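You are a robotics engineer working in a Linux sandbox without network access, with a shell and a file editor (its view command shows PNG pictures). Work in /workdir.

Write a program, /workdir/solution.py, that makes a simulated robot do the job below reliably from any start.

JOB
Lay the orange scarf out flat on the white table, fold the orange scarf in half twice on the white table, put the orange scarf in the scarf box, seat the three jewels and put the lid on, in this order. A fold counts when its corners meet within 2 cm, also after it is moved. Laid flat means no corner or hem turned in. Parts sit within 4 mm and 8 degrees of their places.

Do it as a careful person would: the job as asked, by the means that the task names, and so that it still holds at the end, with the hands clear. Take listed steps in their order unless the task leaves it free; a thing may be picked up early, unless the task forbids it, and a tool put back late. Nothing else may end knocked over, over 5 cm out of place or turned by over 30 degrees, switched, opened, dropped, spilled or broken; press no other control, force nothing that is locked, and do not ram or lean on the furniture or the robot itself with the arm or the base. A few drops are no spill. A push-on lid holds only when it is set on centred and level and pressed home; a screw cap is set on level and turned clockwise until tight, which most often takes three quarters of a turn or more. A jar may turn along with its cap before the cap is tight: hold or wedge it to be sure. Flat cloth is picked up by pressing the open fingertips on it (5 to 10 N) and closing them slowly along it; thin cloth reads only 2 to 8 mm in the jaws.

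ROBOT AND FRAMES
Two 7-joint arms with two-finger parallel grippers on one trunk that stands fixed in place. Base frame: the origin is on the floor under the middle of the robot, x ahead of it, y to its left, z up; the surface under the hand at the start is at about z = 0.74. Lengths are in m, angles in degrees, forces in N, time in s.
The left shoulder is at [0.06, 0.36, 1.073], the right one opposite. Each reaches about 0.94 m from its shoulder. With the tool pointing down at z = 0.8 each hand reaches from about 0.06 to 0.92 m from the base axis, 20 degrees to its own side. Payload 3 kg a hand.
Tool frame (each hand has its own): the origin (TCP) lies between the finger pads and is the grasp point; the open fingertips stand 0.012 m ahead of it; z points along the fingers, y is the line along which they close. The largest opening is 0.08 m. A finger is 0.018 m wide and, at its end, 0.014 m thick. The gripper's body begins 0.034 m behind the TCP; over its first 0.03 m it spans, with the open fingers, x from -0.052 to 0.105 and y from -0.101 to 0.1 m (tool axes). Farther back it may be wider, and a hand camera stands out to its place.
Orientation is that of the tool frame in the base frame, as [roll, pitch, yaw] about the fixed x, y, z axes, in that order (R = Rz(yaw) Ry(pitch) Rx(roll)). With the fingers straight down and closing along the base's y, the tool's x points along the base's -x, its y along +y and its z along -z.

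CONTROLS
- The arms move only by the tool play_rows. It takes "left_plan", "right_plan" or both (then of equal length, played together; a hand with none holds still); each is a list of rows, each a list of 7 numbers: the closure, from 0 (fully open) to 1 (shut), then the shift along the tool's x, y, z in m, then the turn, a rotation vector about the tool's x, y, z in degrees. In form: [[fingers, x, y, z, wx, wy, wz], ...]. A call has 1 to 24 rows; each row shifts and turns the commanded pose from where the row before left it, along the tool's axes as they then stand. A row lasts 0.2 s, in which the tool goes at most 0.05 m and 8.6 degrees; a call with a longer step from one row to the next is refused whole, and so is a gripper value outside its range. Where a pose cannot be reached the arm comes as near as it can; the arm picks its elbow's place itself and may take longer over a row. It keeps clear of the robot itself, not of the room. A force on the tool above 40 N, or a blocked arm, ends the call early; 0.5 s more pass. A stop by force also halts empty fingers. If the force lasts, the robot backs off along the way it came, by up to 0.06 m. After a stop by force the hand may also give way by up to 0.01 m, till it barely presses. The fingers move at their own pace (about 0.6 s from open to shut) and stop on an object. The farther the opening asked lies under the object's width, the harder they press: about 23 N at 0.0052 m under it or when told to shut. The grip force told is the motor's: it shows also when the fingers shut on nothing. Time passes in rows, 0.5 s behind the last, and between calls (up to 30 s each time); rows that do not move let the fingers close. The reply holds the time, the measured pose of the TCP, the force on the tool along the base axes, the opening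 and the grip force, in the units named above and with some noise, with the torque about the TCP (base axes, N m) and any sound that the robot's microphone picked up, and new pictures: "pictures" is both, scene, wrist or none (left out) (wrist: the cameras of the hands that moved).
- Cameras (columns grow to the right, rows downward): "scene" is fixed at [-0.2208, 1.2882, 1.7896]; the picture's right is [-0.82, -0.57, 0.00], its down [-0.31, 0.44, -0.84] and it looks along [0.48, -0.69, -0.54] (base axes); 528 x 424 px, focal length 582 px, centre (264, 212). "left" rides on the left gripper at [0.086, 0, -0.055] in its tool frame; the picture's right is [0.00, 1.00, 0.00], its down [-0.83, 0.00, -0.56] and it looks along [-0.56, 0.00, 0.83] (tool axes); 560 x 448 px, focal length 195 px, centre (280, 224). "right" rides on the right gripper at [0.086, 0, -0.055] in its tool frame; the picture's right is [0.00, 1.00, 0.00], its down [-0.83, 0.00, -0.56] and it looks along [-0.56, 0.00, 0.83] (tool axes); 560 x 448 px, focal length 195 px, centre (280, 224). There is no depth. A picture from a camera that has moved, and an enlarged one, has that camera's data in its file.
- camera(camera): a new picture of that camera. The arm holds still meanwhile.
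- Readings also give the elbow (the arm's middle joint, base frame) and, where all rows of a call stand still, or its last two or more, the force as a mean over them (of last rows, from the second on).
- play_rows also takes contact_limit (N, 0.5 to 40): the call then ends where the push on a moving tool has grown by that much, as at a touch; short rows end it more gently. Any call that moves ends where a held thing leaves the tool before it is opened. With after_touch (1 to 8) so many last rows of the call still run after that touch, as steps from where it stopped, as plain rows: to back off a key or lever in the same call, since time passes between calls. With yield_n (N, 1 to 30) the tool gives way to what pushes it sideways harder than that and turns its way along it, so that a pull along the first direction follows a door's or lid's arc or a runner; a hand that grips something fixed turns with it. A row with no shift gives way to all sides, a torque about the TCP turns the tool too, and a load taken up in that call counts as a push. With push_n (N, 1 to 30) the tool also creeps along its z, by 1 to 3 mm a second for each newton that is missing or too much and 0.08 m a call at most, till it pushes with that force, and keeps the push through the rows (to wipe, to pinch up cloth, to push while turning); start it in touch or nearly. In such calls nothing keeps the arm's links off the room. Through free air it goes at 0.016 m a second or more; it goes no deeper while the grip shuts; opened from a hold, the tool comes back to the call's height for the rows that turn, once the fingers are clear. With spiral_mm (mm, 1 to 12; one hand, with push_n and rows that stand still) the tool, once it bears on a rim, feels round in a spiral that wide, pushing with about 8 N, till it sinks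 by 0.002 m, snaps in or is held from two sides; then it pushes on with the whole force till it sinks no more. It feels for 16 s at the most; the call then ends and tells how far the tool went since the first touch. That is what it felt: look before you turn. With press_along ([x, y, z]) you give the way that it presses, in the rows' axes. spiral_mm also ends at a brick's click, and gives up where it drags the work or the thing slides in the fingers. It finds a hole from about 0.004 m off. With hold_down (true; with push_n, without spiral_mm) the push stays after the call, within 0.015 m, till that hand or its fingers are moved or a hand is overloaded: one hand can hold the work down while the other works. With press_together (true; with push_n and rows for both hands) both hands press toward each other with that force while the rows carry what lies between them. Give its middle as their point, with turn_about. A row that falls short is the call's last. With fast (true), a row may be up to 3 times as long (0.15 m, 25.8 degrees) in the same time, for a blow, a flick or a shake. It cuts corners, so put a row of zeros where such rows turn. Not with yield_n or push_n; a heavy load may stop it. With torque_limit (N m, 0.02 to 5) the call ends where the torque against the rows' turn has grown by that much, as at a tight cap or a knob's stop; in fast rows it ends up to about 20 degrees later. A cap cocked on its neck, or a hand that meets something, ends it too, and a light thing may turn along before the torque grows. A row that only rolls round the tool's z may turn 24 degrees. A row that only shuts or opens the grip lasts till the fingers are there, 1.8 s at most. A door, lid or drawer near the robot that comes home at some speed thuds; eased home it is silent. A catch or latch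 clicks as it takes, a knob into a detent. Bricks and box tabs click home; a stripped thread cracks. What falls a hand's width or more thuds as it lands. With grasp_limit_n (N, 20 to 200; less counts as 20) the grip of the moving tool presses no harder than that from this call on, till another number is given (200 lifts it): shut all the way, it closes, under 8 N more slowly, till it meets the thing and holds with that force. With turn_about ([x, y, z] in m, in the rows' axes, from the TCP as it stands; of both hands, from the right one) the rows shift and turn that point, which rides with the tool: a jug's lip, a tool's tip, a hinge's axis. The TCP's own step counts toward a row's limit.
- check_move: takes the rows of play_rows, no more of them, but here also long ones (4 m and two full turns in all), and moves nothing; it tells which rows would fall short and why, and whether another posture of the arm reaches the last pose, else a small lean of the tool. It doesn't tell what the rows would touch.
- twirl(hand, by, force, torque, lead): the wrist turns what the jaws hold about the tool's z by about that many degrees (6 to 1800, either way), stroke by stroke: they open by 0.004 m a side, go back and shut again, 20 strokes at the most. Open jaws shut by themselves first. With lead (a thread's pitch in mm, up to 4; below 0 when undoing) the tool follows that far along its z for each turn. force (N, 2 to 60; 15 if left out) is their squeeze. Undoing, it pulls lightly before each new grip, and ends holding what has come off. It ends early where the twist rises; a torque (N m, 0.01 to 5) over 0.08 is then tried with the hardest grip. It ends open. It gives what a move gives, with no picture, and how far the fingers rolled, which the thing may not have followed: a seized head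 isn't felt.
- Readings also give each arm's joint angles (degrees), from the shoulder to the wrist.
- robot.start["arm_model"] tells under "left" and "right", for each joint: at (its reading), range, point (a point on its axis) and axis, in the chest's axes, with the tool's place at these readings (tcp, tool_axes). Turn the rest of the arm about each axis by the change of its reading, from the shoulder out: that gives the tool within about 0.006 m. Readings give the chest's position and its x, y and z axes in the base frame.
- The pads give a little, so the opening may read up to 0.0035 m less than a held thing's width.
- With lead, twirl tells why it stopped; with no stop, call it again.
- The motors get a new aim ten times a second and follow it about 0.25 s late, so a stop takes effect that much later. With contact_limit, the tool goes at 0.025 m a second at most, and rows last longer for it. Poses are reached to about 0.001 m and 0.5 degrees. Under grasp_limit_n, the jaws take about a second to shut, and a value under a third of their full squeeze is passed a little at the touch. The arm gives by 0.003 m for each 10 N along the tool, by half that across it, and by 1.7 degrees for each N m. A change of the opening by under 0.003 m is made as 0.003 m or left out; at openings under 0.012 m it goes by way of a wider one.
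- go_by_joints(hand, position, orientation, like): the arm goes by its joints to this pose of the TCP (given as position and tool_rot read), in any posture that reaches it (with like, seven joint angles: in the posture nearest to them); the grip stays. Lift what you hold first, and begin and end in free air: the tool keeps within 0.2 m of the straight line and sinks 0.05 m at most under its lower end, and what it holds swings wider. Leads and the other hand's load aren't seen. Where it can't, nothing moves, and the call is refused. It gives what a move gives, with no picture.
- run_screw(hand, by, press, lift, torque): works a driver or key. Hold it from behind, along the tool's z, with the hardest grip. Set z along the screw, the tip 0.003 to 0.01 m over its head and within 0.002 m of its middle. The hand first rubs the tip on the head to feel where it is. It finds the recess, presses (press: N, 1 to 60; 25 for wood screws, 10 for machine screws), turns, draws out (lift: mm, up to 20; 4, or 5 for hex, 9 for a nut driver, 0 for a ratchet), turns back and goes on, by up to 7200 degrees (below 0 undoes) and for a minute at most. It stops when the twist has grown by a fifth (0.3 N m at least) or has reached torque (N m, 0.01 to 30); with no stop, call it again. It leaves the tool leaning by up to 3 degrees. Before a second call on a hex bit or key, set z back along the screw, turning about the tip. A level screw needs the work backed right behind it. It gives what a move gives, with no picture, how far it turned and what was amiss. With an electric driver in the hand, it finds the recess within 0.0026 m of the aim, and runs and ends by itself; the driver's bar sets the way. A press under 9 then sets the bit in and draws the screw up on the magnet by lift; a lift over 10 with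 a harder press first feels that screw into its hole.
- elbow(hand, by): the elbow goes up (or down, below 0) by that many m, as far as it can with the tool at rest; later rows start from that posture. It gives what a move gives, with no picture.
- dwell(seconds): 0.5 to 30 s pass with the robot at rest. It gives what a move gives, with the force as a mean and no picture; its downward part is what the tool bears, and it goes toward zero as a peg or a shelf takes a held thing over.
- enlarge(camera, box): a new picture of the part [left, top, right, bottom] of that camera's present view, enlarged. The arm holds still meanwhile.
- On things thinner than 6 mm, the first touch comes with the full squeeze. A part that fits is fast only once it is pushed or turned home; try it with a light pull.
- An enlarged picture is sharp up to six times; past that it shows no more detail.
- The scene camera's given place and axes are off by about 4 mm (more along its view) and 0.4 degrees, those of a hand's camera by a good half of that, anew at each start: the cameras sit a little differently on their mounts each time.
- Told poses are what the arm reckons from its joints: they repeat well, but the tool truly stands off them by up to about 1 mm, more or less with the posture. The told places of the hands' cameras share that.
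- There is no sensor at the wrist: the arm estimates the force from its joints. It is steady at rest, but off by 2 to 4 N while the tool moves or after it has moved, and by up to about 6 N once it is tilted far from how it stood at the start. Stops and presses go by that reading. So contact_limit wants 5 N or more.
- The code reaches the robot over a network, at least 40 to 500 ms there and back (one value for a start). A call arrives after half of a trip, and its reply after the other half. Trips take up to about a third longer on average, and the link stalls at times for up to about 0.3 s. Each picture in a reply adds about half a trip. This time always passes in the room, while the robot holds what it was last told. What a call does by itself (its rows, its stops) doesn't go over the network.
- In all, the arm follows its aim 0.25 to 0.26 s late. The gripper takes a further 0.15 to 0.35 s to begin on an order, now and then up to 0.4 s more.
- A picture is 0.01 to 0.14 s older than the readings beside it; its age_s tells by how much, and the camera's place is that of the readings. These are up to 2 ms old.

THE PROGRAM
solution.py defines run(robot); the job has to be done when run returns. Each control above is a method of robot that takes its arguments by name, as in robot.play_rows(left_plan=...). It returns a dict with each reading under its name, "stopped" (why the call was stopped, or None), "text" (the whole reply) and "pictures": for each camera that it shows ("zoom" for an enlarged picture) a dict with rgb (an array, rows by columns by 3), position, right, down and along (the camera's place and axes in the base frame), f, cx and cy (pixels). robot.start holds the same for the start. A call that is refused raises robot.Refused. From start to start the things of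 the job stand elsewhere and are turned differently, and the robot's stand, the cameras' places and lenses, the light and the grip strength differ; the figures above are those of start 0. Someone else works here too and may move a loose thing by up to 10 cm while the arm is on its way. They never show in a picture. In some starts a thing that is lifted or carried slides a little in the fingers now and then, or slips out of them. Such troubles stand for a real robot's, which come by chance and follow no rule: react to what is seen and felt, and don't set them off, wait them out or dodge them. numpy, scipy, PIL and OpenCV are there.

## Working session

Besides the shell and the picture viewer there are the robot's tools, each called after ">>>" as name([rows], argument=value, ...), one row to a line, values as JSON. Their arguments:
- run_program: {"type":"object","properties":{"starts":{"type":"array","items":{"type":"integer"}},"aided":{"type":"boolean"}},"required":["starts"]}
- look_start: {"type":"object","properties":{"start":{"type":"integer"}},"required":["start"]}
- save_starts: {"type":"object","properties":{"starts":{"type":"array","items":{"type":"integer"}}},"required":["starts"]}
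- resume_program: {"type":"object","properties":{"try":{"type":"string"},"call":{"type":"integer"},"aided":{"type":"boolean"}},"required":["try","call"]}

Start 0 reads:
clock: 0.0
left_position: [0.5337, 0.3041, 1.0279]
left_tool_rot: [180.0, 0.0, 180.0]
left_contact_force: [0.0, 0.0, 0.0]
left_torque: [0.0, 0.0, 0.0]
left_grip_width: 0.08
left_grasp_force: 0.1
left_joint angles: [2.5, -9.1, 4.1, 135.7, 0.9, 53.4, 6.1]
left_elbow: [0.0911, 0.3529, 1.3978]
right_position: [0.5893, -0.2688, 1.0572]
right_tool_rot: [-180.0, 0.0, -180.0]
right_contact_force: [0.0, 0.0, 0.0]
right_torque: [0.0, 0.0, 0.0]
right_grip_width: 0.08
right_grasp_force: 0.2
right_joint angles: [5.3, -1.0, 4.5, 121.9, 0.1, 59.1, 9.7]
right_elbow: [0.1361, -0.3469, 1.39]
chest position: [0.0002, 0.0001, 1.073]
chest axes: [[1.0, 0.0, 0.0], [0.0, 1.0, 0.0], [0.0, 0.0, 1.0]]
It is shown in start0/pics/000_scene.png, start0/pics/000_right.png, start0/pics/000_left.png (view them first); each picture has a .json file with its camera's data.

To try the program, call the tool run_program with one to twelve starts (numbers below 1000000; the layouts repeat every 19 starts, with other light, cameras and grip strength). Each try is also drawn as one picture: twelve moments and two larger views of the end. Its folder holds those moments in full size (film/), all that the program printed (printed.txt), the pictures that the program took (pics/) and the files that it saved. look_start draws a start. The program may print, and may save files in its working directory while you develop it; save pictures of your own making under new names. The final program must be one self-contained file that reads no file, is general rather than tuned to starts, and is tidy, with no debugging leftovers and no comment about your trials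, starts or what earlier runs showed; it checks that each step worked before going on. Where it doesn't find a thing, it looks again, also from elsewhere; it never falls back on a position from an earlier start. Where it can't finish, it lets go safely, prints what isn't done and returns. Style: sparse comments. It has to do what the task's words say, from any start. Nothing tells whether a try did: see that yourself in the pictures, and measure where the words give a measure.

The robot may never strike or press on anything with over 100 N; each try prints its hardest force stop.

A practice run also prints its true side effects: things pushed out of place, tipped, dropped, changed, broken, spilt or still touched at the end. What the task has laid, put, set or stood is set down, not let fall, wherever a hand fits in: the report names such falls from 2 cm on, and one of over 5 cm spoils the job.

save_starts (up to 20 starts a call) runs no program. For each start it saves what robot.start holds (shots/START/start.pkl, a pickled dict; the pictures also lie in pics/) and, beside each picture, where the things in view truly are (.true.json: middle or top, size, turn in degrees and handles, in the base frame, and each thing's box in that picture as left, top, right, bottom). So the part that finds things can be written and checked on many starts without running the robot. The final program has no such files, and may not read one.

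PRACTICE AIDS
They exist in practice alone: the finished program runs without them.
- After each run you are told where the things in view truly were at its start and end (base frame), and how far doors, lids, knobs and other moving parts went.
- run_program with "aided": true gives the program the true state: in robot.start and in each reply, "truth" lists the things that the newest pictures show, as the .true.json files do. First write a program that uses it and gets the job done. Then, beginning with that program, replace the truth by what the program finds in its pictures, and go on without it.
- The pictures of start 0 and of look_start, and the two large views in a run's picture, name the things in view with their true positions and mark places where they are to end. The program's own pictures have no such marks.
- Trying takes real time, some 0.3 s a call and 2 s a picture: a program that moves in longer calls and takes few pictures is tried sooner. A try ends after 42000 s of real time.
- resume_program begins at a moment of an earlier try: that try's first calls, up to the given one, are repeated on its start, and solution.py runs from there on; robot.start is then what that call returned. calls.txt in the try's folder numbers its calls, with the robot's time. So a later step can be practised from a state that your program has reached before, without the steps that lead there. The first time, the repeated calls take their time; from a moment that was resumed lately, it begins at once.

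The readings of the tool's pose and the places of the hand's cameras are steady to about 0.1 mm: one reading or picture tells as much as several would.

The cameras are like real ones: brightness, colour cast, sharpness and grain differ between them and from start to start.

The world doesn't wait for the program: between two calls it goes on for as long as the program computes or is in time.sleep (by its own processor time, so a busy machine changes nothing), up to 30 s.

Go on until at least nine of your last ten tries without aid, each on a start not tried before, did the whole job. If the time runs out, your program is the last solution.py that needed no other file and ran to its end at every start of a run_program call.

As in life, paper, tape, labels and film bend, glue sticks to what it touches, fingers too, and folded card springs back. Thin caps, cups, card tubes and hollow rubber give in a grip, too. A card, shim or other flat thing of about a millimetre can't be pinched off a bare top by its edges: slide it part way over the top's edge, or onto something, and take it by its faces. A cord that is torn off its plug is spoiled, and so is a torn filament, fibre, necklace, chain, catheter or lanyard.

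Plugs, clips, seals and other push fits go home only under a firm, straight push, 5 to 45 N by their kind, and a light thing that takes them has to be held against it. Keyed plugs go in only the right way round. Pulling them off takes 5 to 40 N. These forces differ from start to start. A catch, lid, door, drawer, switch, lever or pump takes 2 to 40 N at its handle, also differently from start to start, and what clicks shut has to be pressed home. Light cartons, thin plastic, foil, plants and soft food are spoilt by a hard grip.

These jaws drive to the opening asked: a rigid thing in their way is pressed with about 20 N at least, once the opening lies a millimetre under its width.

```bash
cd /workdir; ls -laR . | head -50; cat start0/pics/*.json; nproc; free -g; python3 -c "import cv2, numpy, scipy; print(cv2.__version__, numpy.__version__, scipy.__version__)"
```

```text
.:
total 16
drwxr-xr-x  4 agent agent 4096 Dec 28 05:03 .
drwxr-xr-x 22 root  root  4096 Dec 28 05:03 ..
drwxr-xr-x  2 agent agent 4096 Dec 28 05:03 pics
drwxr-xr-x  3 agent agent 4096 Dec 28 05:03 start0

./pics:
total 8
drwxr-xr-x 2 agent agent 4096 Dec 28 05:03 .
drwxr-xr-x 4 agent agent 4096 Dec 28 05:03 ..

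./start0:
total 12
drwxr-xr-x 3 agent agent 4096 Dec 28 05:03 .
drwxr-xr-x 4 agent agent 4096 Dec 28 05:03 ..
drwxr-xr-x 2 agent agent 4096 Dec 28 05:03 pics

./start0/pics:
total 964
drwxr-xr-x 2 agent agent   4096 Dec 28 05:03 .
drwxr-xr-x 3 agent agent   4096 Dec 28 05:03 ..
-rw-r--r-- 1 agent agent    196 Jan  1  1970 000_left.json
-rw-r--r-- 1 agent agent 316349 Jan  1  1970 000_left.png
-rw-r--r-- 1 agent agent    194 Jan  1  1970 000_right.json
-rw-r--r-- 1 agent agent 329411 Jan  1  1970 000_right.png
-rw-r--r-- 1 agent agent    199 Jan  1  1970 000_scene.json
-rw-r--r-- 1 agent agent 313669 Jan  1  1970 000_scene.png
{"position": [0.4479, 0.3042, 1.0837], "right": [-0.0012, 1.0, -0.0003], "down": [0.8269, 0.0011, 0.5623], "along": [0.5623, 0.0005, -0.8269], "f": 195.1, "cx": 280.0, "cy": 224.0, "age_s": 0.051}{"position": [0.5037, -0.2687, 1.1121], "right": [-0.0011, 1.0, 0.0005], "down": [0.8265, 0.0007, 0.563], "along": [0.563, 0.0011, -0.8265], "f": 195.1, "cx": 280.0, "cy": 224.0, "age_s": 0.036}{"position": [-0.2208, 1.2882, 1.7896], "right": [-0.8233, -0.5676, 0.0], "down": [-0.3065, 0.4445, -0.8417], "along": [0.4778, -0.693, -0.5399], "f": 582.5, "cx": 264.0, "cy": 212.0, "age_s": 0.104}2
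               total        used        free      shared  buff/cache   available
Mem:               3           0           3           0           0           3
Swap:              0           0           0
4.12.0 2.3.5 1.16.1
```

View /workdir/start0/pics/000_scene.png

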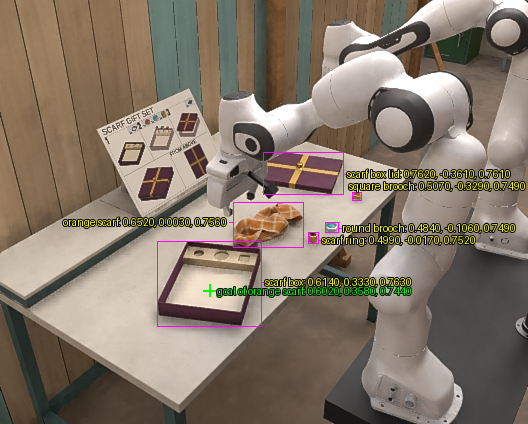

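View /workdir/start0/pics/000_right.png

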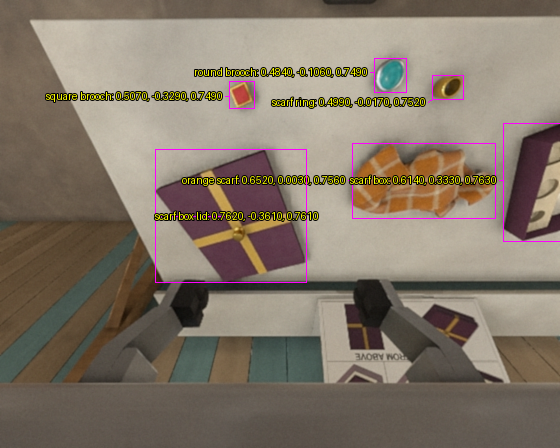

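View /workdir/start0/pics/000_left.png

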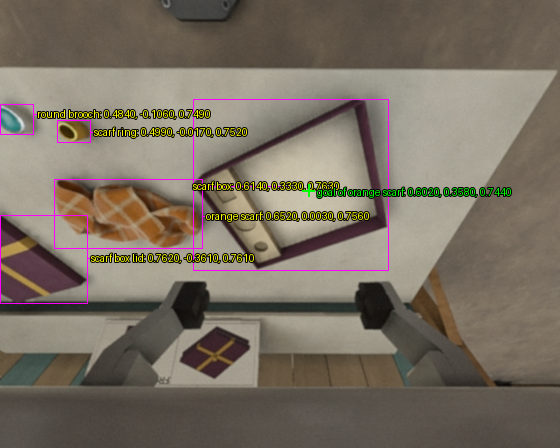

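>>> save_starts(starts=[0,1,2,3,4,5,6,7,8,9,10,11,12,13,14,15,16,17,18])

```text
shots/0: start.pkl, pics/000_scene.true.json, pics/000_right.true.json, pics/000_left.true.json
shots/1: start.pkl, pics/000_scene.true.json, pics/000_right.true.json, pics/000_left.true.json
shots/2: start.pkl, pics/000_scene.true.json, pics/000_right.true.json, pics/000_left.true.json
shots/3: start.pkl, pics/000_scene.true.json, pics/000_right.true.json, pics/000_left.true.json
shots/4: start.pkl, pics/000_scene.true.json, pics/000_right.true.json, pics/000_left.true.json
shots/5: start.pkl, pics/000_scene.true.json, pics/000_right.true.json, pics/000_left.true.json
shots/6: start.pkl, pics/000_scene.true.json, pics/000_right.true.json, pics/000_left.true.json
shots/7: start.pkl, pics/000_scene.true.json, pics/000_right.true.json, pics/000_left.true.json
shots/8: start.pkl, pics/000_scene.true.json, pics/000_right.true.json, pics/000_left.true.json
shots/9: start.pkl, pics/000_scene.true.json, pics/000_right.true.json, pics/000_left.true.json
shots/10: start.pkl, pics/000_scene.true.json, pics/000_right.true.json, pics/000_left.true.json
shots/11: start.pkl, pics/000_scene.true.json, pics/000_right.true.json, pics/000_left.true.json
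shots/12: start.pkl, pics/000_scene.true.json, pics/000_right.true.json, pics/000_left.true.json
shots/13: start.pkl, pics/000_scene.true.json, pics/000_right.true.json, pics/000_left.true.json
shots/14: start.pkl, pics/000_scene.true.json, pics/000_right.true.json, pics/000_left.true.json
shots/15: start.pkl, pics/000_scene.true.json, pics/000_right.true.json, pics/000_left.true.json
shots/16: start.pkl, pics/000_scene.true.json, pics/000_right.true.json, pics/000_left.true.json
shots/17: start.pkl, pics/000_scene.true.json, pics/000_right.true.json, pics/000_left.true.json
shots/18: start.pkl, pics/000_scene.true.json, pics/000_right.true.json, pics/000_left.true.json
```

```bash
cd /workdir; ls shots/0 shots/0/pics; cat shots/0/pics/000_scene.true.json; echo; python3 -c "
import pickle
d=pickle.load(open('shots/0/start.pkl','rb'))
for k,v in d.items():
    if k=='pictures':
        for c,p in v.items(): print(c,{a:(b if a!='rgb' else b.shape) for a,b in p.items()})
    else: print(k,repr(v))
"
```

```text
shots/0:
pics
start.pkl

shots/0/pics:
000_left.json
000_left.png
000_left.true.json
000_right.json
000_right.png
000_right.true.json
000_scene.json
000_scene.png
000_scene.true.json
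{"time_s": 0.0, "things": [{"name": "orange scarf", "centre": [0.652, 0.003, 0.756], "corners": [[0.635, 0.135, 0.75], [0.575, -0.081, 0.76], [0.703, -0.117, 0.747], [0.694, 0.132, 0.754]], "top_z": 0.782, "own_corners": [[0.654, 0.109, 0.741], [0.726, 0.046, 0.741], [0.629, -0.033, 0.773], [0.673, 0.074, 0.767]], "lies_open": 0.25, "box": [233, 202, 303, 247]}, {"name": "white table", "top": [0.685, 0.04, 0.74], "size": [0.51, 1.28], "yaw": 0.0}, {"name": "scarf box inside", "top": [0.602, 0.358, 0.744], "size": [0.212, 0.212], "yaw": -65.0}, {"name": "scarf box", "centre": [0.614, 0.333, 0.763], "size": [0.222, 0.278, 0.046], "yaw": -155.0, "tilt": 0, "foot_top_z": [0.74, 0.786], "box": [157, 241, 261, 326]}, {"name": "scarf box lid", "centre": [0.762, -0.361, 0.761], "size": [0.231, 0.287, 0.043], "yaw": 109.0, "tilt": 0, "foot_top_z": [0.74, 0.783], "box": [263, 152, 343, 194]}, {"name": "scarf ring", "centre": [0.499, -0.017, 0.752], "size": [0.029, 0.029, 0.024], "yaw": -67.0, "tilt": 0, "foot_top_z": [0.74, 0.764], "box": [308, 232, 318, 243]}, {"name": "round brooch", "centre": [0.484, -0.106, 0.749], "size": [0.04, 0.04, 0.018], "yaw": -86.0, "tilt": 0, "foot_top_z": [0.74, 0.758], "box": [325, 222, 338, 232]}, {"name": "square brooch", "centre": [0.507, -0.329, 0.749], "size": [0.028, 0.028, 0.017], "yaw": 110.0, "tilt": 0, "foot_top_z": [0.74, 0.757], "box": [352, 192, 361, 200]}]}
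stopped None
text 'clock: 0.0\nleft_position: [0.5337, 0.3041, 1.0279]\nleft_tool_rot: [180.0, 0.0, 180.0]\nleft_contact_force: [0.0, 0.0, 0.0]\nleft_torque: [0.0, 0.0, 0.0]\nleft_grip_width: 0.08\nleft_grasp_force: 0.1\nleft_joint angles: [2.5, -9.1, 4.1, 135.7, 0.9, 53.4, 6.1]\nleft_elbow: [0.0911, 0.3529, 1.3978]\nright_position: [0.5893, -0.2688, 1.0572]\nright_tool_rot: [-180.0, 0.0, -180.0]\nright_contact_force: [0.0, 0.0, 0.0]\nright_torque: [0.0, 0.0, 0.0]\nright_grip_width: 0.08\nright_grasp_force: 0.2\nright_joint angles: [5.3, -1.0, 4.5, 121.9, 0.1, 59.1, 9.7]\nright_elbow: [0.1361, -0.3469, 1.39]\nchest position: [0.0002, 0.0001, 1.073]\nchest axes: [[1.0, 0.0, 0.0], [0.0, 1.0, 0.0], [0.0, 0.0, 1.0]]'
clock 0.0
left_position [0.5337, 0.3041, 1.0279]
left_tool_rot [180.0, 0.0, 180.0]
left_contact_force [0.0, 0.0, 0.0]
left_torque [0.0, 0.0, 0.0]
left_grip_width 0.08
left_grasp_force 0.1
left_joint angles [2.5, -9.1, 4.1, 135.7, 0.9, 53.4, 6.1]
left_elbow [0.0911, 0.3529, 1.3978]
right_position [0.5893, -0.2688, 1.0572]
right_tool_rot [-180.0, 0.0, -180.0]
right_contact_force [0.0, 0.0, 0.0]
right_torque [0.0, 0.0, 0.0]
right_grip_width 0.08
right_grasp_force 0.2
right_joint angles [5.3, -1.0, 4.5, 121.9, 0.1, 59.1, 9.7]
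right_elbow [0.1361, -0.3469, 1.39]
chest position [0.0002, 0.0001, 1.073]
chest axes [[1.0, 0.0, 0.0], [0.0, 1.0, 0.0], [0.0, 0.0, 1.0]]
scene {'position': array([-0.2208,  1.2882,  1.7896]), 'right': array([-0.8233, -0.5676,  0.    ]), 'down': array([-0.3065,  0.4445, -0.8417]), 'along': array([ 0.4778, -0.693 , -0.5399]), 'f': 582.5, 'cx': 264.0, 'cy': 212.0, 'age_s': 0.104, 'rgb': (424, 528, 3)}
right {'position': array([ 0.5037, -0.2687,  1.1121]), 'right': array([-1.1e-03,  1.0e+00,  5.0e-04]), 'down': array([8.265e-01, 7.000e-04, 5.630e-01]), 'along': array([ 0.563 ,  0.0011, -0.8265]), 'f': 195.1, 'cx': 280.0, 'cy': 224.0, 'age_s': 0.036, 'rgb': (448, 560, 3)}
left {'position': array([0.4479, 0.3042, 1.0837]), 'right': array([-1.2e-03,  1.0e+00, -3.0e-04]), 'down': array([0.8269, 0.0011, 0.5623]), 'along': array([ 5.623e-01,  5.000e-04, -8.269e-01]), 'f': 195.1, 'cx': 280.0, 'cy': 224.0, 'age_s': 0.051, 'rgb': (448, 560, 3)}
arm_model {'left': {'at': [2.52, -9.07, 4.11, 135.7, 0.85, 53.38, 6.09], 'range': [[-164.0, 164.0], [-99.0, 99.0], [-164.0, 164.0], [6.0, 174.0], [-164.0, 164.0], [-33.0, 179.0], [-209.0, 119.0]], 'point': [[0.06, 0.36, 0.0], [0.06, 0.36, 0.0], [0.0102, 0.3622, 0.3121], [0.0912, 0.3527, 0.325], [0.4463, 0.3136, 0.162], [0.4463, 0.3136, 0.162], [0.5338, 0.3042, 0.0549]], 'axis': [[0.0, 0.0, -1.0], [0.044, 0.999, 0.0], [0.1574, -0.0069, -0.9875], [0.1146, 0.9934, 0.0113], [-0.7978, 0.0852, 0.5969], [0.1058, 0.9944, -0.0006], [0.0006, 0.0006, 1.0]], 'slides': [False, False, False, False, False, False, False], 'tcp': [0.5337, 0.3042, -0.0451], 'tool_axes': [[-1.0, -0.0003, 0.0006], [-0.0003, 1.0, -0.0006], [-0.0006, -0.0006, -1.0]]}, 'right': {'at': [5.26, -1.0, 4.48, 121.86, 0.11, 59.11, 9.69], 'range': [[-164.0, 164.0], [-99.0, 99.0], [-164.0,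 164.0], [6.0, 174.0], [-164.0, 164.0], [-33.0, 179.0], [-209.0, 119.0]], 'point': [[0.06, -0.36, 0.0], [0.06, -0.36, 0.0], [0.0545, -0.3605, 0.316], [0.1358, -0.3465, 0.3174], [0.5024, -0.2838, 0.1912], [0.5024, -0.2838, 0.1912], [0.5892, -0.2689, 0.0842]], 'axis': [[0.0, 0.0, 1.0], [-0.0917, 0.9958, 0.0], [-0.0173, -0.0016, 0.9998], [-0.1692, 0.9856, -0.0014], [0.8461, 0.1446, -0.513], [-0.1683, 0.9857, 0.0002], [0.0004, 0.0003, -1.0]], 'slides': [False, False, False, False, False, False, False], 'tcp': [0.5893, -0.2689, -0.0158], 'tool_axes': [[-1.0, 0.0, -0.0004], [0.0, 1.0, 0.0003], [0.0004, 0.0003, -1.0]]}}
```

```bash
cd /workdir; python3 -c "
import json,pickle
for s in range(19):
    d=json.load(open(f'shots/{s}/pics/000_scene.true.json'))
    st=pickle.load(open(f'shots/{s}/start.pkl','rb'))
    print('---',s, st['left_position'], st['right_position'], st['chest position'], st['pictures']['scene']['position'], st['pictures']['scene']['f'], st['pictures']['left']['f'], st['pictures']['right']['f'])
    for t in d['things']:
        print('   ',t['name'],t.get('centre',t.get('top')),t.get('size'),t.get('yaw'),t.get('lies_open',''), t.get('own_corners',''))
"
python3 -c "
import cv2,numpy as np,pickle
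ims=[pickle.load(open(f'/workdir/shots/{s}/start.pkl','rb'))['pictures']['scene']['rgb'][:,:,::-1] for s in range(19)]
ims.append(np.zeros_like(ims[0]))
for k in range(2):
    sub=ims[k*12:(k+1)*12]
    rows=[np.hstack(sub[i:i+4]) for i in range(0,len(sub),4)]
    cv2.imwrite(f'/workdir/pics/m{k}.png',np.vstack(rows))
"
```

```text
--- 0 [0.5337, 0.3041, 1.0279] [0.5893, -0.2688, 1.0572] [0.0002, 0.0001, 1.073] [-0.2208  1.2882  1.7896] 582.5 195.1 195.1
    orange scarf [0.652, 0.003, 0.756] None None 0.25 [[0.654, 0.109, 0.741], [0.726, 0.046, 0.741], [0.629, -0.033, 0.773], [0.673, 0.074, 0.767]]
    white table [0.685, 0.04, 0.74] [0.51, 1.28] 0.0  
    scarf box inside [0.602, 0.358, 0.744] [0.212, 0.212] -65.0  
    scarf box [0.614, 0.333, 0.763] [0.222, 0.278, 0.046] -155.0  
    scarf box lid [0.762, -0.361, 0.761] [0.231, 0.287, 0.043] 109.0  
    scarf ring [0.499, -0.017, 0.752] [0.029, 0.029, 0.024] -67.0  
    round brooch [0.484, -0.106, 0.749] [0.04, 0.04, 0.018] -86.0  
    square brooch [0.507, -0.329, 0.749] [0.028, 0.028, 0.017] 110.0  
--- 1 [0.4647, 0.2978, 1.0593] [0.4957, -0.1409, 1.0439] [0.0001, -0.0001, 1.0729] [0.0851 0.7993 1.478 ] 463.2 195.1 195.1
    orange scarf [0.543, 0.06, 0.764] None None 0.19 [[0.542, 0.173, 0.741], [0.622, 0.086, 0.741], [0.506, 0.031, 0.765], [0.564, 0.115, 0.782]]
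    white table [0.635, 0.09, 0.74] [0.51, 1.28] 0.0  
    scarf box inside [0.688, 0.38, 0.744] [0.212, 0.212] -8.0  
    scarf box [0.716, 0.376, 0.763] [0.222, 0.278, 0.046] -98.0  
    scarf box lid [0.68, -0.291, 0.761] [0.231, 0.287, 0.043] -72.0  
    scarf ring [0.416, 0.143, 0.752] [0.029, 0.029, 0.024] 15.0  
    round brooch [0.462, -0.359, 0.749] [0.04, 0.04, 0.018] -123.0  
    square brooch [0.429, 0.007, 0.749] [0.028, 0.028, 0.017] 51.0  
--- 2 [0.5474, 0.2273, 1.095] [0.6292, -0.2132, 1.107] [0.0, -0.0, 1.073] [0.1571 0.8589 1.4694] 446.5 195.1 195.1
    orange scarf [0.553, 0.088, 0.762] None None 0.2 [[0.536, 0.191, 0.741], [0.618, 0.127, 0.741], [0.529, 0.06, 0.761], [0.563, 0.158, 0.783]]
    white table [0.635, 0.09, 0.74] [0.51, 1.28] 0.0  
    scarf box inside [0.71, 0.357, 0.744] [0.212, 0.212] 139.0  
    scarf box [0.689, 0.376, 0.763] [0.222, 0.278, 0.046] 49.0  
    scarf box lid [0.732, -0.268, 0.761] [0.231, 0.287, 0.043] 92.0  
    scarf ring [0.54, -0.116, 0.752] [0.029, 0.029, 0.024] -127.0  
    round brooch [0.49, -0.31, 0.749] [0.04, 0.04, 0.018] -172.0  
    square brooch [0.463, -0.427, 0.749] [0.028, 0.028, 0.017] 36.0  
--- 3 [0.649, 0.2443, 1.1046] [0.653, -0.221, 1.0285] [0.0001, 0.0001, 1.0731] [ 0.2814 -0.8172  2.0456] 582.5 195.1 195.1
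    orange scarf [0.571, 0.078, 0.762] None None 0.2 [[0.575, 0.215, 0.741], [0.647, 0.096, 0.741], [0.532, 0.054, 0.784], [0.6, 0.14, 0.762]]
    white table [0.635, 0.04, 0.74] [0.51, 1.28] 0.0  
    scarf box inside [0.702, 0.424, 0.744] [0.212, 0.212] -102.0  
    scarf box [0.696, 0.397, 0.763] [0.222, 0.278, 0.046] 168.0  
    scarf box lid [0.733, -0.389, 0.761] [0.231, 0.287, 0.043] 85.0  
    scarf ring [0.629, -0.106, 0.752] [0.029, 0.029, 0.024] -32.0  
    round brooch [0.599, -0.174, 0.749] [0.04, 0.04, 0.018] -112.0  
    square brooch [0.44, -0.221, 0.749] [0.028, 0.028, 0.017] -44.0  
--- 4 [0.5307, 0.1486, 1.0655] [0.5565, -0.2379, 1.0279] [-0.0, -0.0, 1.073] [-0.0451 -1.2018  1.626 ] 582.5 195.1 195.1
    orange scarf [0.623, -0.068, 0.763] None None 0.21 [[0.599, 0.03, 0.741], [0.697, -0.021, 0.741], [0.637, -0.115, 0.763], [0.63, -0.011, 0.787]]
    white table [0.635, -0.06, 0.74] [0.51, 1.28] 0.0  
    scarf box inside [0.694, 0.276, 0.744] [0.212, 0.212] 84.0  
    scarf box [0.697, 0.304, 0.763] [0.222, 0.278, 0.046] -6.0  
    scarf box lid [0.673, -0.494, 0.761] [0.231, 0.287, 0.043] -119.0  
    scarf ring [0.643, -0.179, 0.752] [0.029, 0.029, 0.024] -106.0  
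    round brooch [0.414, -0.364, 0.749] [0.04, 0.04, 0.018] -45.0  
    square brooch [0.525, -0.24, 0.749] [0.028, 0.028, 0.017] -16.0  
--- 5 [0.6412, 0.2318, 1.0535] [0.5614, -0.2244, 1.0226] [0.0002, -0.0001, 1.0728] [-6.0000e-04 -1.2142e+00  2.2150e+00] 582.5 195.1 195.1
    orange scarf [0.629, -0.106, 0.763] None None 0.21 [[0.613, 0.015, 0.741], [0.693, -0.059, 0.746], [0.597, -0.141, 0.752], [0.646, -0.048, 0.783]]
    white table [0.685, -0.01, 0.74] [0.51, 1.28] 0.0  
    scarf box inside [0.725, 0.383, 0.744] [0.212, 0.212] -68.0  
    scarf box [0.736, 0.357, 0.763] [0.222, 0.278, 0.046] -158.0  
    scarf box lid [0.683, -0.386, 0.761] [0.231, 0.287, 0.043] -25.0  
    scarf ring [0.479, -0.114, 0.752] [0.029, 0.029, 0.024] 82.0  
    round brooch [0.454, -0.557, 0.749] [0.04, 0.04, 0.018] -5.0  
    square brooch [0.468, -0.266, 0.749] [0.028, 0.028, 0.017] 56.0  
--- 6 [0.6045, 0.3416, 1.1083] [0.6194, -0.2366, 1.0174] [-0.0, 0.0001, 1.0731] [ 0.3788 -0.8842  1.4799] 398.2 195.1 195.1
    orange scarf [0.591, 0.027, 0.761] None None 0.21 [[0.593, 0.132, 0.742], [0.668, 0.067, 0.741], [0.482, -0.017, 0.741], [0.601, 0.079, 0.789]]
    white table [0.635, 0.04, 0.74] [0.51, 1.28] 0.0  
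    scarf box inside [0.626, 0.367, 0.744] [0.212, 0.212] 91.0  
    scarf box [0.626, 0.395, 0.763] [0.222, 0.278, 0.046] 1.0  
    scarf box lid [0.66, -0.38, 0.761] [0.231, 0.287, 0.043] -145.0  
    scarf ring [0.507, 0.072, 0.752] [0.029, 0.029, 0.024] -174.0  
    round brooch [0.579, -0.145, 0.749] [0.04, 0.04, 0.018] 126.0  
    square brooch [0.471, -0.164, 0.749] [0.028, 0.028, 0.017] -178.0  
--- 7 [0.4956, 0.2172, 1.0177] [0.5856, -0.1945, 1.0633] [0.0002, -0.0, 1.073] [ 0.1309 -0.8329  1.7975] 565.0 195.1 195.1
    orange scarf [0.616, 0.0, 0.763] None None 0.2 [[0.624, 0.125, 0.741], [0.702, 0.049, 0.741], [0.566, -0.035, 0.75], [0.618, 0.042, 0.793]]
    white table [0.685, 0.04, 0.74] [0.51, 1.28] 0.0  
    scarf box inside [0.66, 0.328, 0.744] [0.212, 0.212] 23.0  
    scarf box [0.686, 0.339, 0.763] [0.222, 0.278, 0.046] -67.0  
    scarf box lid [0.763, -0.255, 0.761] [0.231, 0.287, 0.043] 80.0  
    scarf ring [0.782, 0.023, 0.752] [0.029, 0.029, 0.024] -125.0  
    round brooch [0.515, -0.177, 0.749] [0.04, 0.04, 0.018] -75.0  
    square brooch [0.475, -0.343, 0.749] [0.028, 0.028, 0.017] -76.0  
--- 8 [0.5938, 0.3217, 1.1092] [0.6537, -0.229, 1.0719] [0.0001, -0.0, 1.0729] [0.1756 0.9239 1.4191] 436.3 195.1 195.1
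    orange scarf [0.64, 0.104, 0.762] None None 0.21 [[0.628, 0.217, 0.741], [0.707, 0.137, 0.741], [0.609, 0.08, 0.776], [0.607, 0.17, 0.79]]
    white table [0.685, 0.14, 0.74] [0.51, 1.28] 0.0  
    scarf box inside [0.708, 0.476, 0.744] [0.212, 0.212] -74.0  
    scarf box [0.716, 0.449, 0.763] [0.222, 0.278, 0.046] -164.0  
    scarf box lid [0.675, -0.205, 0.761] [0.231, 0.287, 0.043] -90.0  
    scarf ring [0.482, -0.028, 0.752] [0.029, 0.029, 0.024] -168.0  
    round brooch [0.582, -0.357, 0.749] [0.04, 0.04, 0.018] -178.0  
    square brooch [0.463, -0.232, 0.749] [0.028, 0.028, 0.017] -35.0  
--- 9 [0.4983, 0.2767, 1.0523] [0.6455, -0.1835, 1.0208] [0.0002, 0.0001, 1.0729] [-0.013   1.4039  1.8441] 582.5 195.1 195.1
    orange scarf [0.586, 0.075, 0.762] None None 0.19 [[0.602, 0.199, 0.741], [0.679, 0.111, 0.741], [0.544, 0.047, 0.765], [0.608, 0.141, 0.78]]
    white table [0.635, 0.09, 0.74] [0.51, 1.28] 0.0  
    scarf box inside [0.599, 0.387, 0.744] [0.212, 0.212] 5.0  
    scarf box [0.626, 0.389, 0.763] [0.222, 0.278, 0.046] -85.0  
    scarf box lid [0.661, -0.293, 0.761] [0.231, 0.287, 0.043] 94.0  
    scarf ring [0.509, 0.12, 0.752] [0.029, 0.029, 0.024] -118.0  
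    round brooch [0.478, -0.457, 0.749] [0.04, 0.04, 0.018] -90.0  
    square brooch [0.647, 0.023, 0.749] [0.028, 0.028, 0.017] 83.0  
--- 10 [0.5374, 0.2126, 1.0226] [0.5594, -0.2227, 1.0271] [-0.0, -0.0, 1.073] [0.351  0.8205 1.7053] 531.8 195.1 195.1
    orange scarf [0.601, -0.034, 0.759] None None 0.21 [[0.602, 0.106, 0.741], [0.679, 0.024, 0.741], [0.535, -0.069, 0.743], [0.608, 0.03, 0.794]]
    white table [0.635, 0.04, 0.74] [0.51, 1.28] 0.0  
    scarf box inside [0.737, 0.391, 0.744] [0.212, 0.212] 117.0  
    scarf box [0.725, 0.416, 0.763] [0.222, 0.278, 0.046] 27.0  
    scarf box lid [0.684, -0.374, 0.761] [0.231, 0.287, 0.043] -30.0  
    scarf ring [0.432, -0.225, 0.752] [0.029, 0.029, 0.024] 99.0  
    round brooch [0.475, -0.143, 0.749] [0.04, 0.04, 0.018] 83.0  
    square brooch [0.445, -0.373, 0.749] [0.028, 0.028, 0.017] -102.0  
--- 11 [0.4866, 0.2059, 1.0081] [0.653, -0.2191, 1.0834] [-0.0, -0.0, 1.0728] [ 0.2308 -1.0949  1.7779] 582.5 195.1 195.1
    orange scarf [0.616, 0.0, 0.763] None None 0.2 [[0.624, 0.125, 0.741], [0.702, 0.049, 0.741], [0.566, -0.035, 0.75], [0.618, 0.042, 0.793]]
    white table [0.685, 0.04, 0.74] [0.51, 1.28] 0.0  
    scarf box inside [0.755, 0.299, 0.744] [0.212, 0.212] 159.0  
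    scarf box [0.729, 0.309, 0.763] [0.222, 0.278, 0.046] 69.0  
    scarf box lid [0.637, -0.392, 0.761] [0.231, 0.287, 0.043] 172.0  
    scarf ring [0.507, -0.147, 0.752] [0.029, 0.029, 0.024] -154.0  
    round brooch [0.461, -0.45, 0.749] [0.04, 0.04, 0.018] -79.0  
    square brooch [0.46, -0.202, 0.749] [0.028, 0.028, 0.017] 79.0  
--- 12 [0.4899, 0.1828, 1.0133] [0.5783, -0.3629, 1.0307] [0.0, 0.0001, 1.0729] [ 0.3959 -1.0098  1.4886] 471.7 195.1 195.1
    orange scarf [0.566, -0.1, 0.763] None None 0.2 [[0.574, 0.025, 0.741], [0.652, -0.051, 0.741], [0.516, -0.135, 0.75], [0.568, -0.058, 0.793]]
    white table [0.635, -0.06, 0.74] [0.51, 1.28] 0.0  
    scarf box inside [0.659, 0.209, 0.744] [0.212, 0.212] 11.0  
    scarf box [0.686, 0.214, 0.763] [0.222, 0.278, 0.046] -79.0  
    scarf box lid [0.688, -0.461, 0.761] [0.231, 0.287, 0.043] -30.0  
    scarf ring [0.459, -0.026, 0.752] [0.029, 0.029, 0.024] 102.0  
    round brooch [0.44, -0.128, 0.749] [0.04, 0.04, 0.018] 3.0  
    square brooch [0.425, -0.219, 0.749] [0.028, 0.028, 0.017] -38.0  
--- 13 [0.5679, 0.2102, 1.0031] [0.5321, -0.1767, 1.0908] [-0.0002, -0.0001, 1.073] [0.0032 1.0574 1.6851] 582.5 195.1 195.1
    orange scarf [0.664, -0.002, 0.761] None None 0.21 [[0.662, 0.105, 0.741], [0.753, 0.035, 0.741], [0.572, -0.147, 0.741], [0.681, 0.059, 0.8]]
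    white table [0.685, 0.04, 0.74] [0.51, 1.28] 0.0  
    scarf box inside [0.714, 0.354, 0.744] [0.212, 0.212] 110.0  
    scarf box [0.704, 0.38, 0.763] [0.222, 0.278, 0.046] 20.0  
    scarf box lid [0.723, -0.319, 0.761] [0.231, 0.287, 0.043] -142.0  
    scarf ring [0.47, -0.285, 0.752] [0.029, 0.029, 0.024] 46.0  
    round brooch [0.471, 0.092, 0.749] [0.04, 0.04, 0.018] 144.0  
    square brooch [0.495, -0.361, 0.749] [0.028, 0.028, 0.017] -63.0  
--- 14 [0.5433, 0.205, 1.0098] [0.5424, -0.2743, 1.0408] [-0.0, -0.0, 1.073] [0.4407 0.1958 1.9312] 429.9 195.1 195.1
    orange scarf [0.616, 0.0, 0.763] None None 0.2 [[0.624, 0.125, 0.741], [0.702, 0.049, 0.741], [0.566, -0.035, 0.75], [0.618, 0.042, 0.793]]
    white table [0.685, 0.04, 0.74] [0.51, 1.28] 0.0  
    scarf box inside [0.653, 0.327, 0.744] [0.212, 0.212] 78.0  
    scarf box [0.658, 0.355, 0.763] [0.222, 0.278, 0.046] -12.0  
    scarf box lid [0.684, -0.401, 0.761] [0.231, 0.287, 0.043] 107.0  
    scarf ring [0.5, -0.076, 0.752] [0.029, 0.029, 0.024] -1.0  
    round brooch [0.466, -0.394, 0.749] [0.04, 0.04, 0.018] 135.0  
    square brooch [0.558, -0.163, 0.749] [0.028, 0.028, 0.017] 65.0  
--- 15 [0.5521, 0.2716, 1.0963] [0.5777, -0.1428, 1.0923] [-0.0, 0.0, 1.0731] [-0.153   1.0099  1.6104] 582.5 195.1 195.1
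    orange scarf [0.566, 0.05, 0.763] None None 0.2 [[0.574, 0.175, 0.741], [0.652, 0.099, 0.741], [0.516, 0.015, 0.75], [0.568, 0.092, 0.793]]
    white table [0.635, 0.09, 0.74] [0.51, 1.28] 0.0  
    scarf box inside [0.652, 0.372, 0.744] [0.212, 0.212] -157.0  
    scarf box [0.626, 0.361, 0.763] [0.222, 0.278, 0.046] 113.0  
    scarf box lid [0.661, -0.229, 0.761] [0.231, 0.287, 0.043] 97.0  
    scarf ring [0.412, -0.158, 0.752] [0.029, 0.029, 0.024] -131.0  
    round brooch [0.507, -0.418, 0.749] [0.04, 0.04, 0.018] -106.0  
    square brooch [0.44, -0.063, 0.749] [0.028, 0.028, 0.017] -128.0  
--- 16 [0.5086, 0.2144, 1.0593] [0.4451, -0.2628, 1.0167] [-0.0001, 0.0002, 1.073] [0.2874 1.0515 1.7073] 582.5 195.1 195.1
    orange scarf [0.634, -0.006, 0.761] None None 0.21 [[0.633, 0.096, 0.741], [0.718, 0.047, 0.741], [0.602, -0.068, 0.767], [0.615, 0.049, 0.759]]
    white table [0.685, -0.01, 0.74] [0.51, 1.28] 0.0  
    scarf box inside [0.65, 0.323, 0.744] [0.212, 0.212] -58.0  
    scarf box [0.665, 0.299, 0.763] [0.222, 0.278, 0.046] -148.0  
    scarf box lid [0.755, -0.36, 0.761] [0.231, 0.287, 0.043] -44.0  
    scarf ring [0.529, -0.051, 0.752] [0.029, 0.029, 0.024] -2.0  
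    round brooch [0.509, -0.43, 0.749] [0.04, 0.04, 0.018] -14.0  
    square brooch [0.46, -0.169, 0.749] [0.028, 0.028, 0.017] -103.0  
--- 17 [0.5268, 0.1487, 1.0393] [0.4389, -0.3227, 1.0176] [-0.0, -0.0001, 1.0729] [ 0.4101 -0.7582  1.654 ] 403.8 195.1 195.1
    orange scarf [0.565, -0.026, 0.759] None None 0.2 [[0.608, 0.077, 0.741], [0.654, -0.004, 0.741], [0.517, -0.048, 0.771], [0.578, 0.024, 0.774]]
    white table [0.685, -0.06, 0.74] [0.51, 1.28] 0.0  
    scarf box inside [0.743, 0.292, 0.744] [0.212, 0.212] -71.0  
    scarf box [0.752, 0.266, 0.763] [0.222, 0.278, 0.046] -161.0  
    scarf box lid [0.754, -0.402, 0.761] [0.231, 0.287, 0.043] 89.0  
    scarf ring [0.487, -0.216, 0.752] [0.029, 0.029, 0.024] 30.0  
    round brooch [0.511, -0.282, 0.749] [0.04, 0.04, 0.018] -122.0  
    square brooch [0.496, -0.482, 0.749] [0.028, 0.028, 0.017] 162.0  
--- 18 [0.524, 0.2218, 1.0597] [0.51, -0.31, 1.1062] [0.0002, -0.0, 1.073] [0.4109 0.2209 1.9222] 439.6 195.1 195.1
    orange scarf [0.611, -0.062, 0.764] None None 0.18 [[0.577, 0.056, 0.741], [0.673, 0.013, 0.741], [0.588, -0.11, 0.766], [0.572, -0.019, 0.774]]
    white table [0.635, -0.01, 0.74] [0.51, 1.28] 0.0  
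    scarf box inside [0.576, 0.335, 0.744] [0.212, 0.212] -112.0  
    scarf box [0.566, 0.309, 0.763] [0.222, 0.278, 0.046] 158.0  
    scarf box lid [0.647, -0.459, 0.761] [0.231, 0.287, 0.043] -71.0  
    scarf ring [0.466, -0.08, 0.752] [0.029, 0.029, 0.024] 25.0  
    round brooch [0.532, -0.261, 0.749] [0.04, 0.04, 0.018] 111.0  
    square brooch [0.449, -0.241, 0.749] [0.028, 0.028, 0.017] -67.0  
```

View /workdir/pics/m0.png

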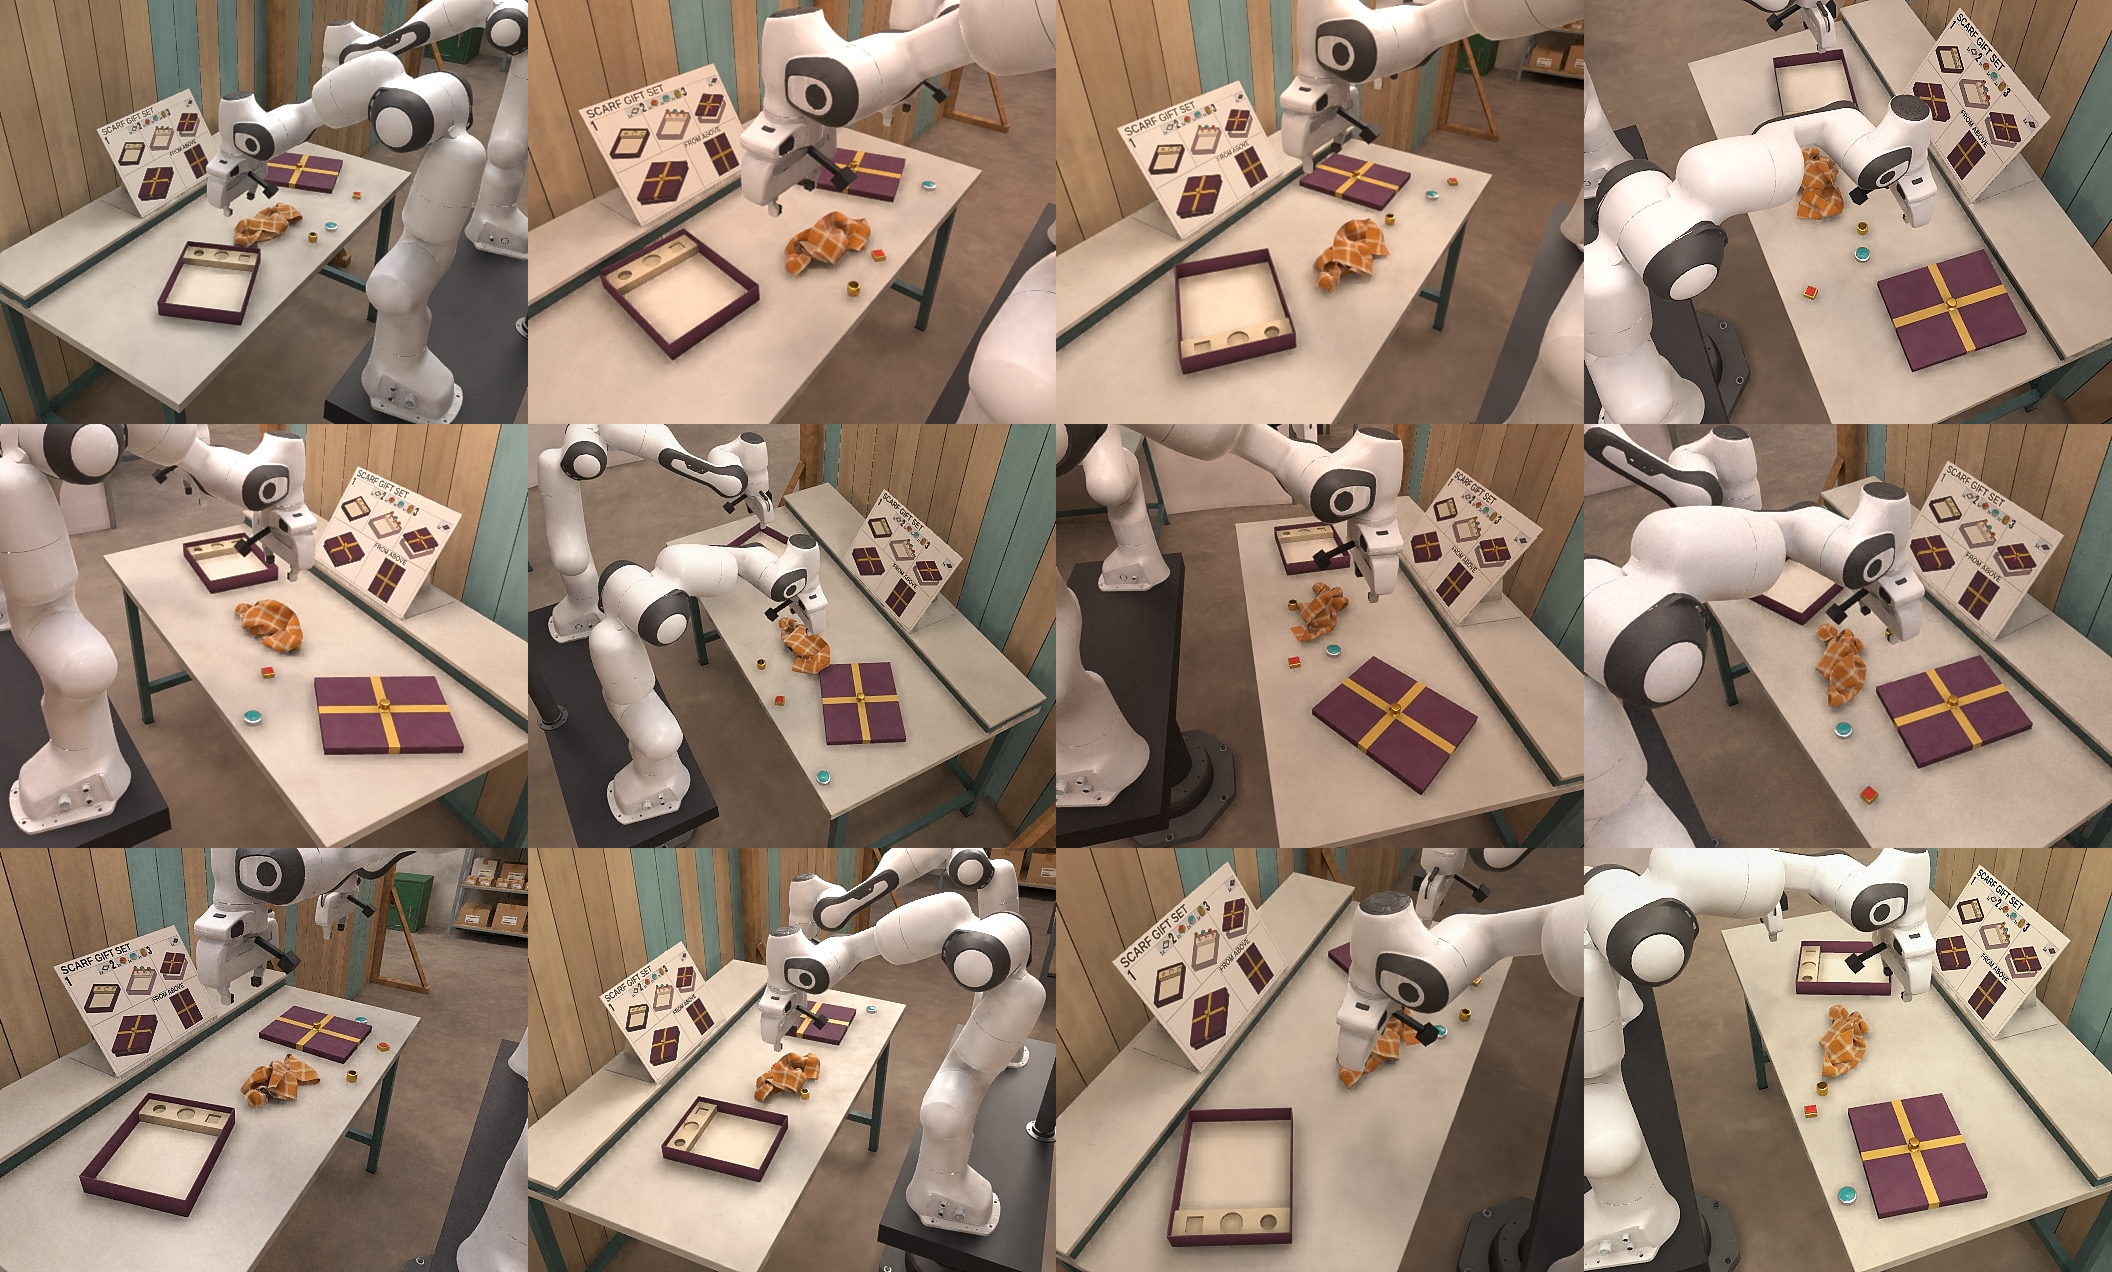

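```bash
cd /workdir; cat > solution.py <<'EOF'
import time, pickle
def run(robot):
    print([m for m in dir(robot) if not m.startswith('_')])
    print(robot.start.get('truth'))
    r = robot.enlarge(camera='scene', box=[20, 60, 240, 240])
    print(r['text'])
    print({k:(v if k!='rgb' else v.shape) for k,v in r['pictures']['zoom'].items()})
    r = robot.enlarge(camera='scene', box=[240, 190, 370, 300])
    r = robot.enlarge(camera='scene', box=[60, 220, 240, 370])
    r = robot.enlarge(camera='left', box=[0, 60, 280, 284])
    print({k:(v if k!='rgb' else v.shape) for k,v in r['pictures']['zoom'].items()})
    print(r.keys())
    print(robot.check_move(left_plan=[[0,0,0,0.1,0,0,0],[0,0,0,0,0,0,90]]))
EOF
```

```text
(no output)
```

>>> run_program(starts=[1], aided=true)

```text
start 1: the program ran to its end; ended at 3 s after 5 calls; force stops 0; side effects: none; picture: runs/002_start1/film.png
truly, at the start (base frame, m): orange scarf middle [0.543, 0.06, 0.764], its own corners [[0.542, 0.173, 0.741], [0.622, 0.086, 0.741], [0.506, 0.031, 0.765], [0.564, 0.115, 0.782]], 19% lying open; white table top [0.635, 0.09, 0.74], turned 0.0 degrees; scarf box inside top [0.688, 0.38, 0.744], turned -8.0 degrees; scarf box middle [0.716, 0.376, 0.763], turned -98.0 degrees; scarf box lid middle [0.68, -0.291, 0.761], turned -72.0 degrees; scarf ring middle [0.416, 0.143, 0.752], turned 15.0 degrees; round brooch middle [0.462, -0.359, 0.749], turned -123.0 degrees; square brooch middle [0.429, 0.007, 0.749], turned 51.0 degrees
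truly, at the end (base frame, m): orange scarf middle [0.543, 0.06, 0.764], its own corners [[0.542, 0.173, 0.741], [0.622, 0.086, 0.741], [0.506, 0.031, 0.765], [0.564, 0.115, 0.782]], 19% lying open; white table top [0.635, 0.09, 0.74], turned 0.0 degrees; scarf box inside top [0.688, 0.38, 0.744], turned -8.0 degrees; scarf box middle [0.716, 0.376, 0.763], turned -98.0 degrees; scarf box lid middle [0.68, -0.291, 0.761], turned -72.0 degrees; scarf ring middle [0.416, 0.143, 0.752], turned 15.0 degrees; round brooch middle [0.462, -0.359, 0.749], turned -123.0 degrees; square brooch middle [0.429, 0.007, 0.749], turned 51.0 degrees
size': [0.231, 0.287, 0.043], 'yaw': -72.0, 'tilt': 0, 'foot_top_z': [0.74, 0.783]}, {'name': 'scarf ring', 'centre': [0.416, 0.143, 0.752], 'size': [0.029, 0.029, 0.024], 'yaw': 15.0, 'tilt': 0, 'foot_top_z': [0.74, 0.764]}, {'name': 'round brooch', 'centre': [0.462, -0.359, 0.749], 'size': [0.04, 0.04, 0.018], 'yaw': -123.0, 'tilt': 0, 'foot_top_z': [0.74, 0.758]}, {'name': 'square brooch', 'centre': [0.429, 0.007, 0.749], 'size': [0.028, 0.028, 0.017], 'yaw': 51.0, 'tilt': 0, 'foot_top_z': [0.74, 0.757]}]
2.36 times; it has an f, cx and cy of its own
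{'position': array([0.0851, 0.7993, 1.478 ]), 'right': array([-0.7963, -0.6049,  0.    ]), 'down': array([-0.353 ,  0.4647, -0.8121]), 'along': array([ 0.4912, -0.6467, -0.5835]), 'f': 1091.1, 'cx': 579.6, 'cy': 358.0, 'age_s': 0.1, 'rgb': (424, 528, 3)}
{'position': array([0.3791, 0.2979, 1.1148]), 'right': array([-3.e-04,  1.e+00, -8.e-04]), 'down': array([8.269e-01, 7.000e-04, 5.622e-01]), 'along': array([ 5.622e-01, -5.000e-04, -8.269e-01]), 'f': 390.3, 'cx': 560.0, 'cy': 328.0, 'age_s': 0.049, 'rgb': (448, 560, 3)}
dict_keys(['stopped', 'text', '2.00 times; it has an f, cx and cy of its own', 'truth', 'pictures'])
{'stopped': None, 'text': 'every row is in reach', 'every row is in reach': '', 'truth': [{'name': 'orange scarf', 'centre': [0.543, 0.06, 0.764], 'corners': [[0.545, 0.186, 0.744], [0.465, -0.007, 0.741], [0.518, -0.069, 0.773], [0.62, 0.128, 0.745]], 'top_z': 0.812, 'own_corners': [[0.542, 0.173, 0.741], [0.622, 0.086, 0.741], [0.506, 0.031, 0.765], [0.564, 0.115, 0.782]], 'lies_open': 0.19}, {'name': 'white table', 'top': [0.635, 0.09, 0.74], 'size': [0.51, 1.28], 'yaw': 0.0}, {'name': 'scarf box inside', 'top': [0.688, 0.38, 0.744], 'size': [0.212, 0.212], 'yaw': -8.0}, {'name': 'scarf box', 'centre': [0.716, 0.376, 0.763], 'size': [0.222, 0.278, 0.046], 'yaw': -98.0, 'tilt': 0, 'foot_top_z': [0.74, 0.786]}, {'name': 'scarf box lid', 'centre': [0.68, -0.291, 0.761], 'size': [0.231, 0.287, 0.043], 'yaw': -72.0, 'tilt': 0, 'foot_top_z': [0.74, 0.783]}, {'name': 'scarf ring', 'centre': [0.416, 0.143, 0.752], 'size': [0.029, 0.029, 0.024], 'yaw': 15.0, 'tilt': 0, 'foot_top_z': [0.74, 0.764]}, {'name': 'round brooch', 'centre': [0.462, -0.359, 0.749], 'size': [0.04, 0.04, 0.018], 'yaw': -123.0, 'tilt': 0, 'foot_top_z': [0.74, 0.758]}, {'name': 'square brooch',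 'centre': [0.429, 0.007, 0.749], 'size': [0.028, 0.028, 0.017], 'yaw': 51.0, 'tilt': 0, 'foot_top_z': [0.74, 0.757]}], 'pictures': {}}
```

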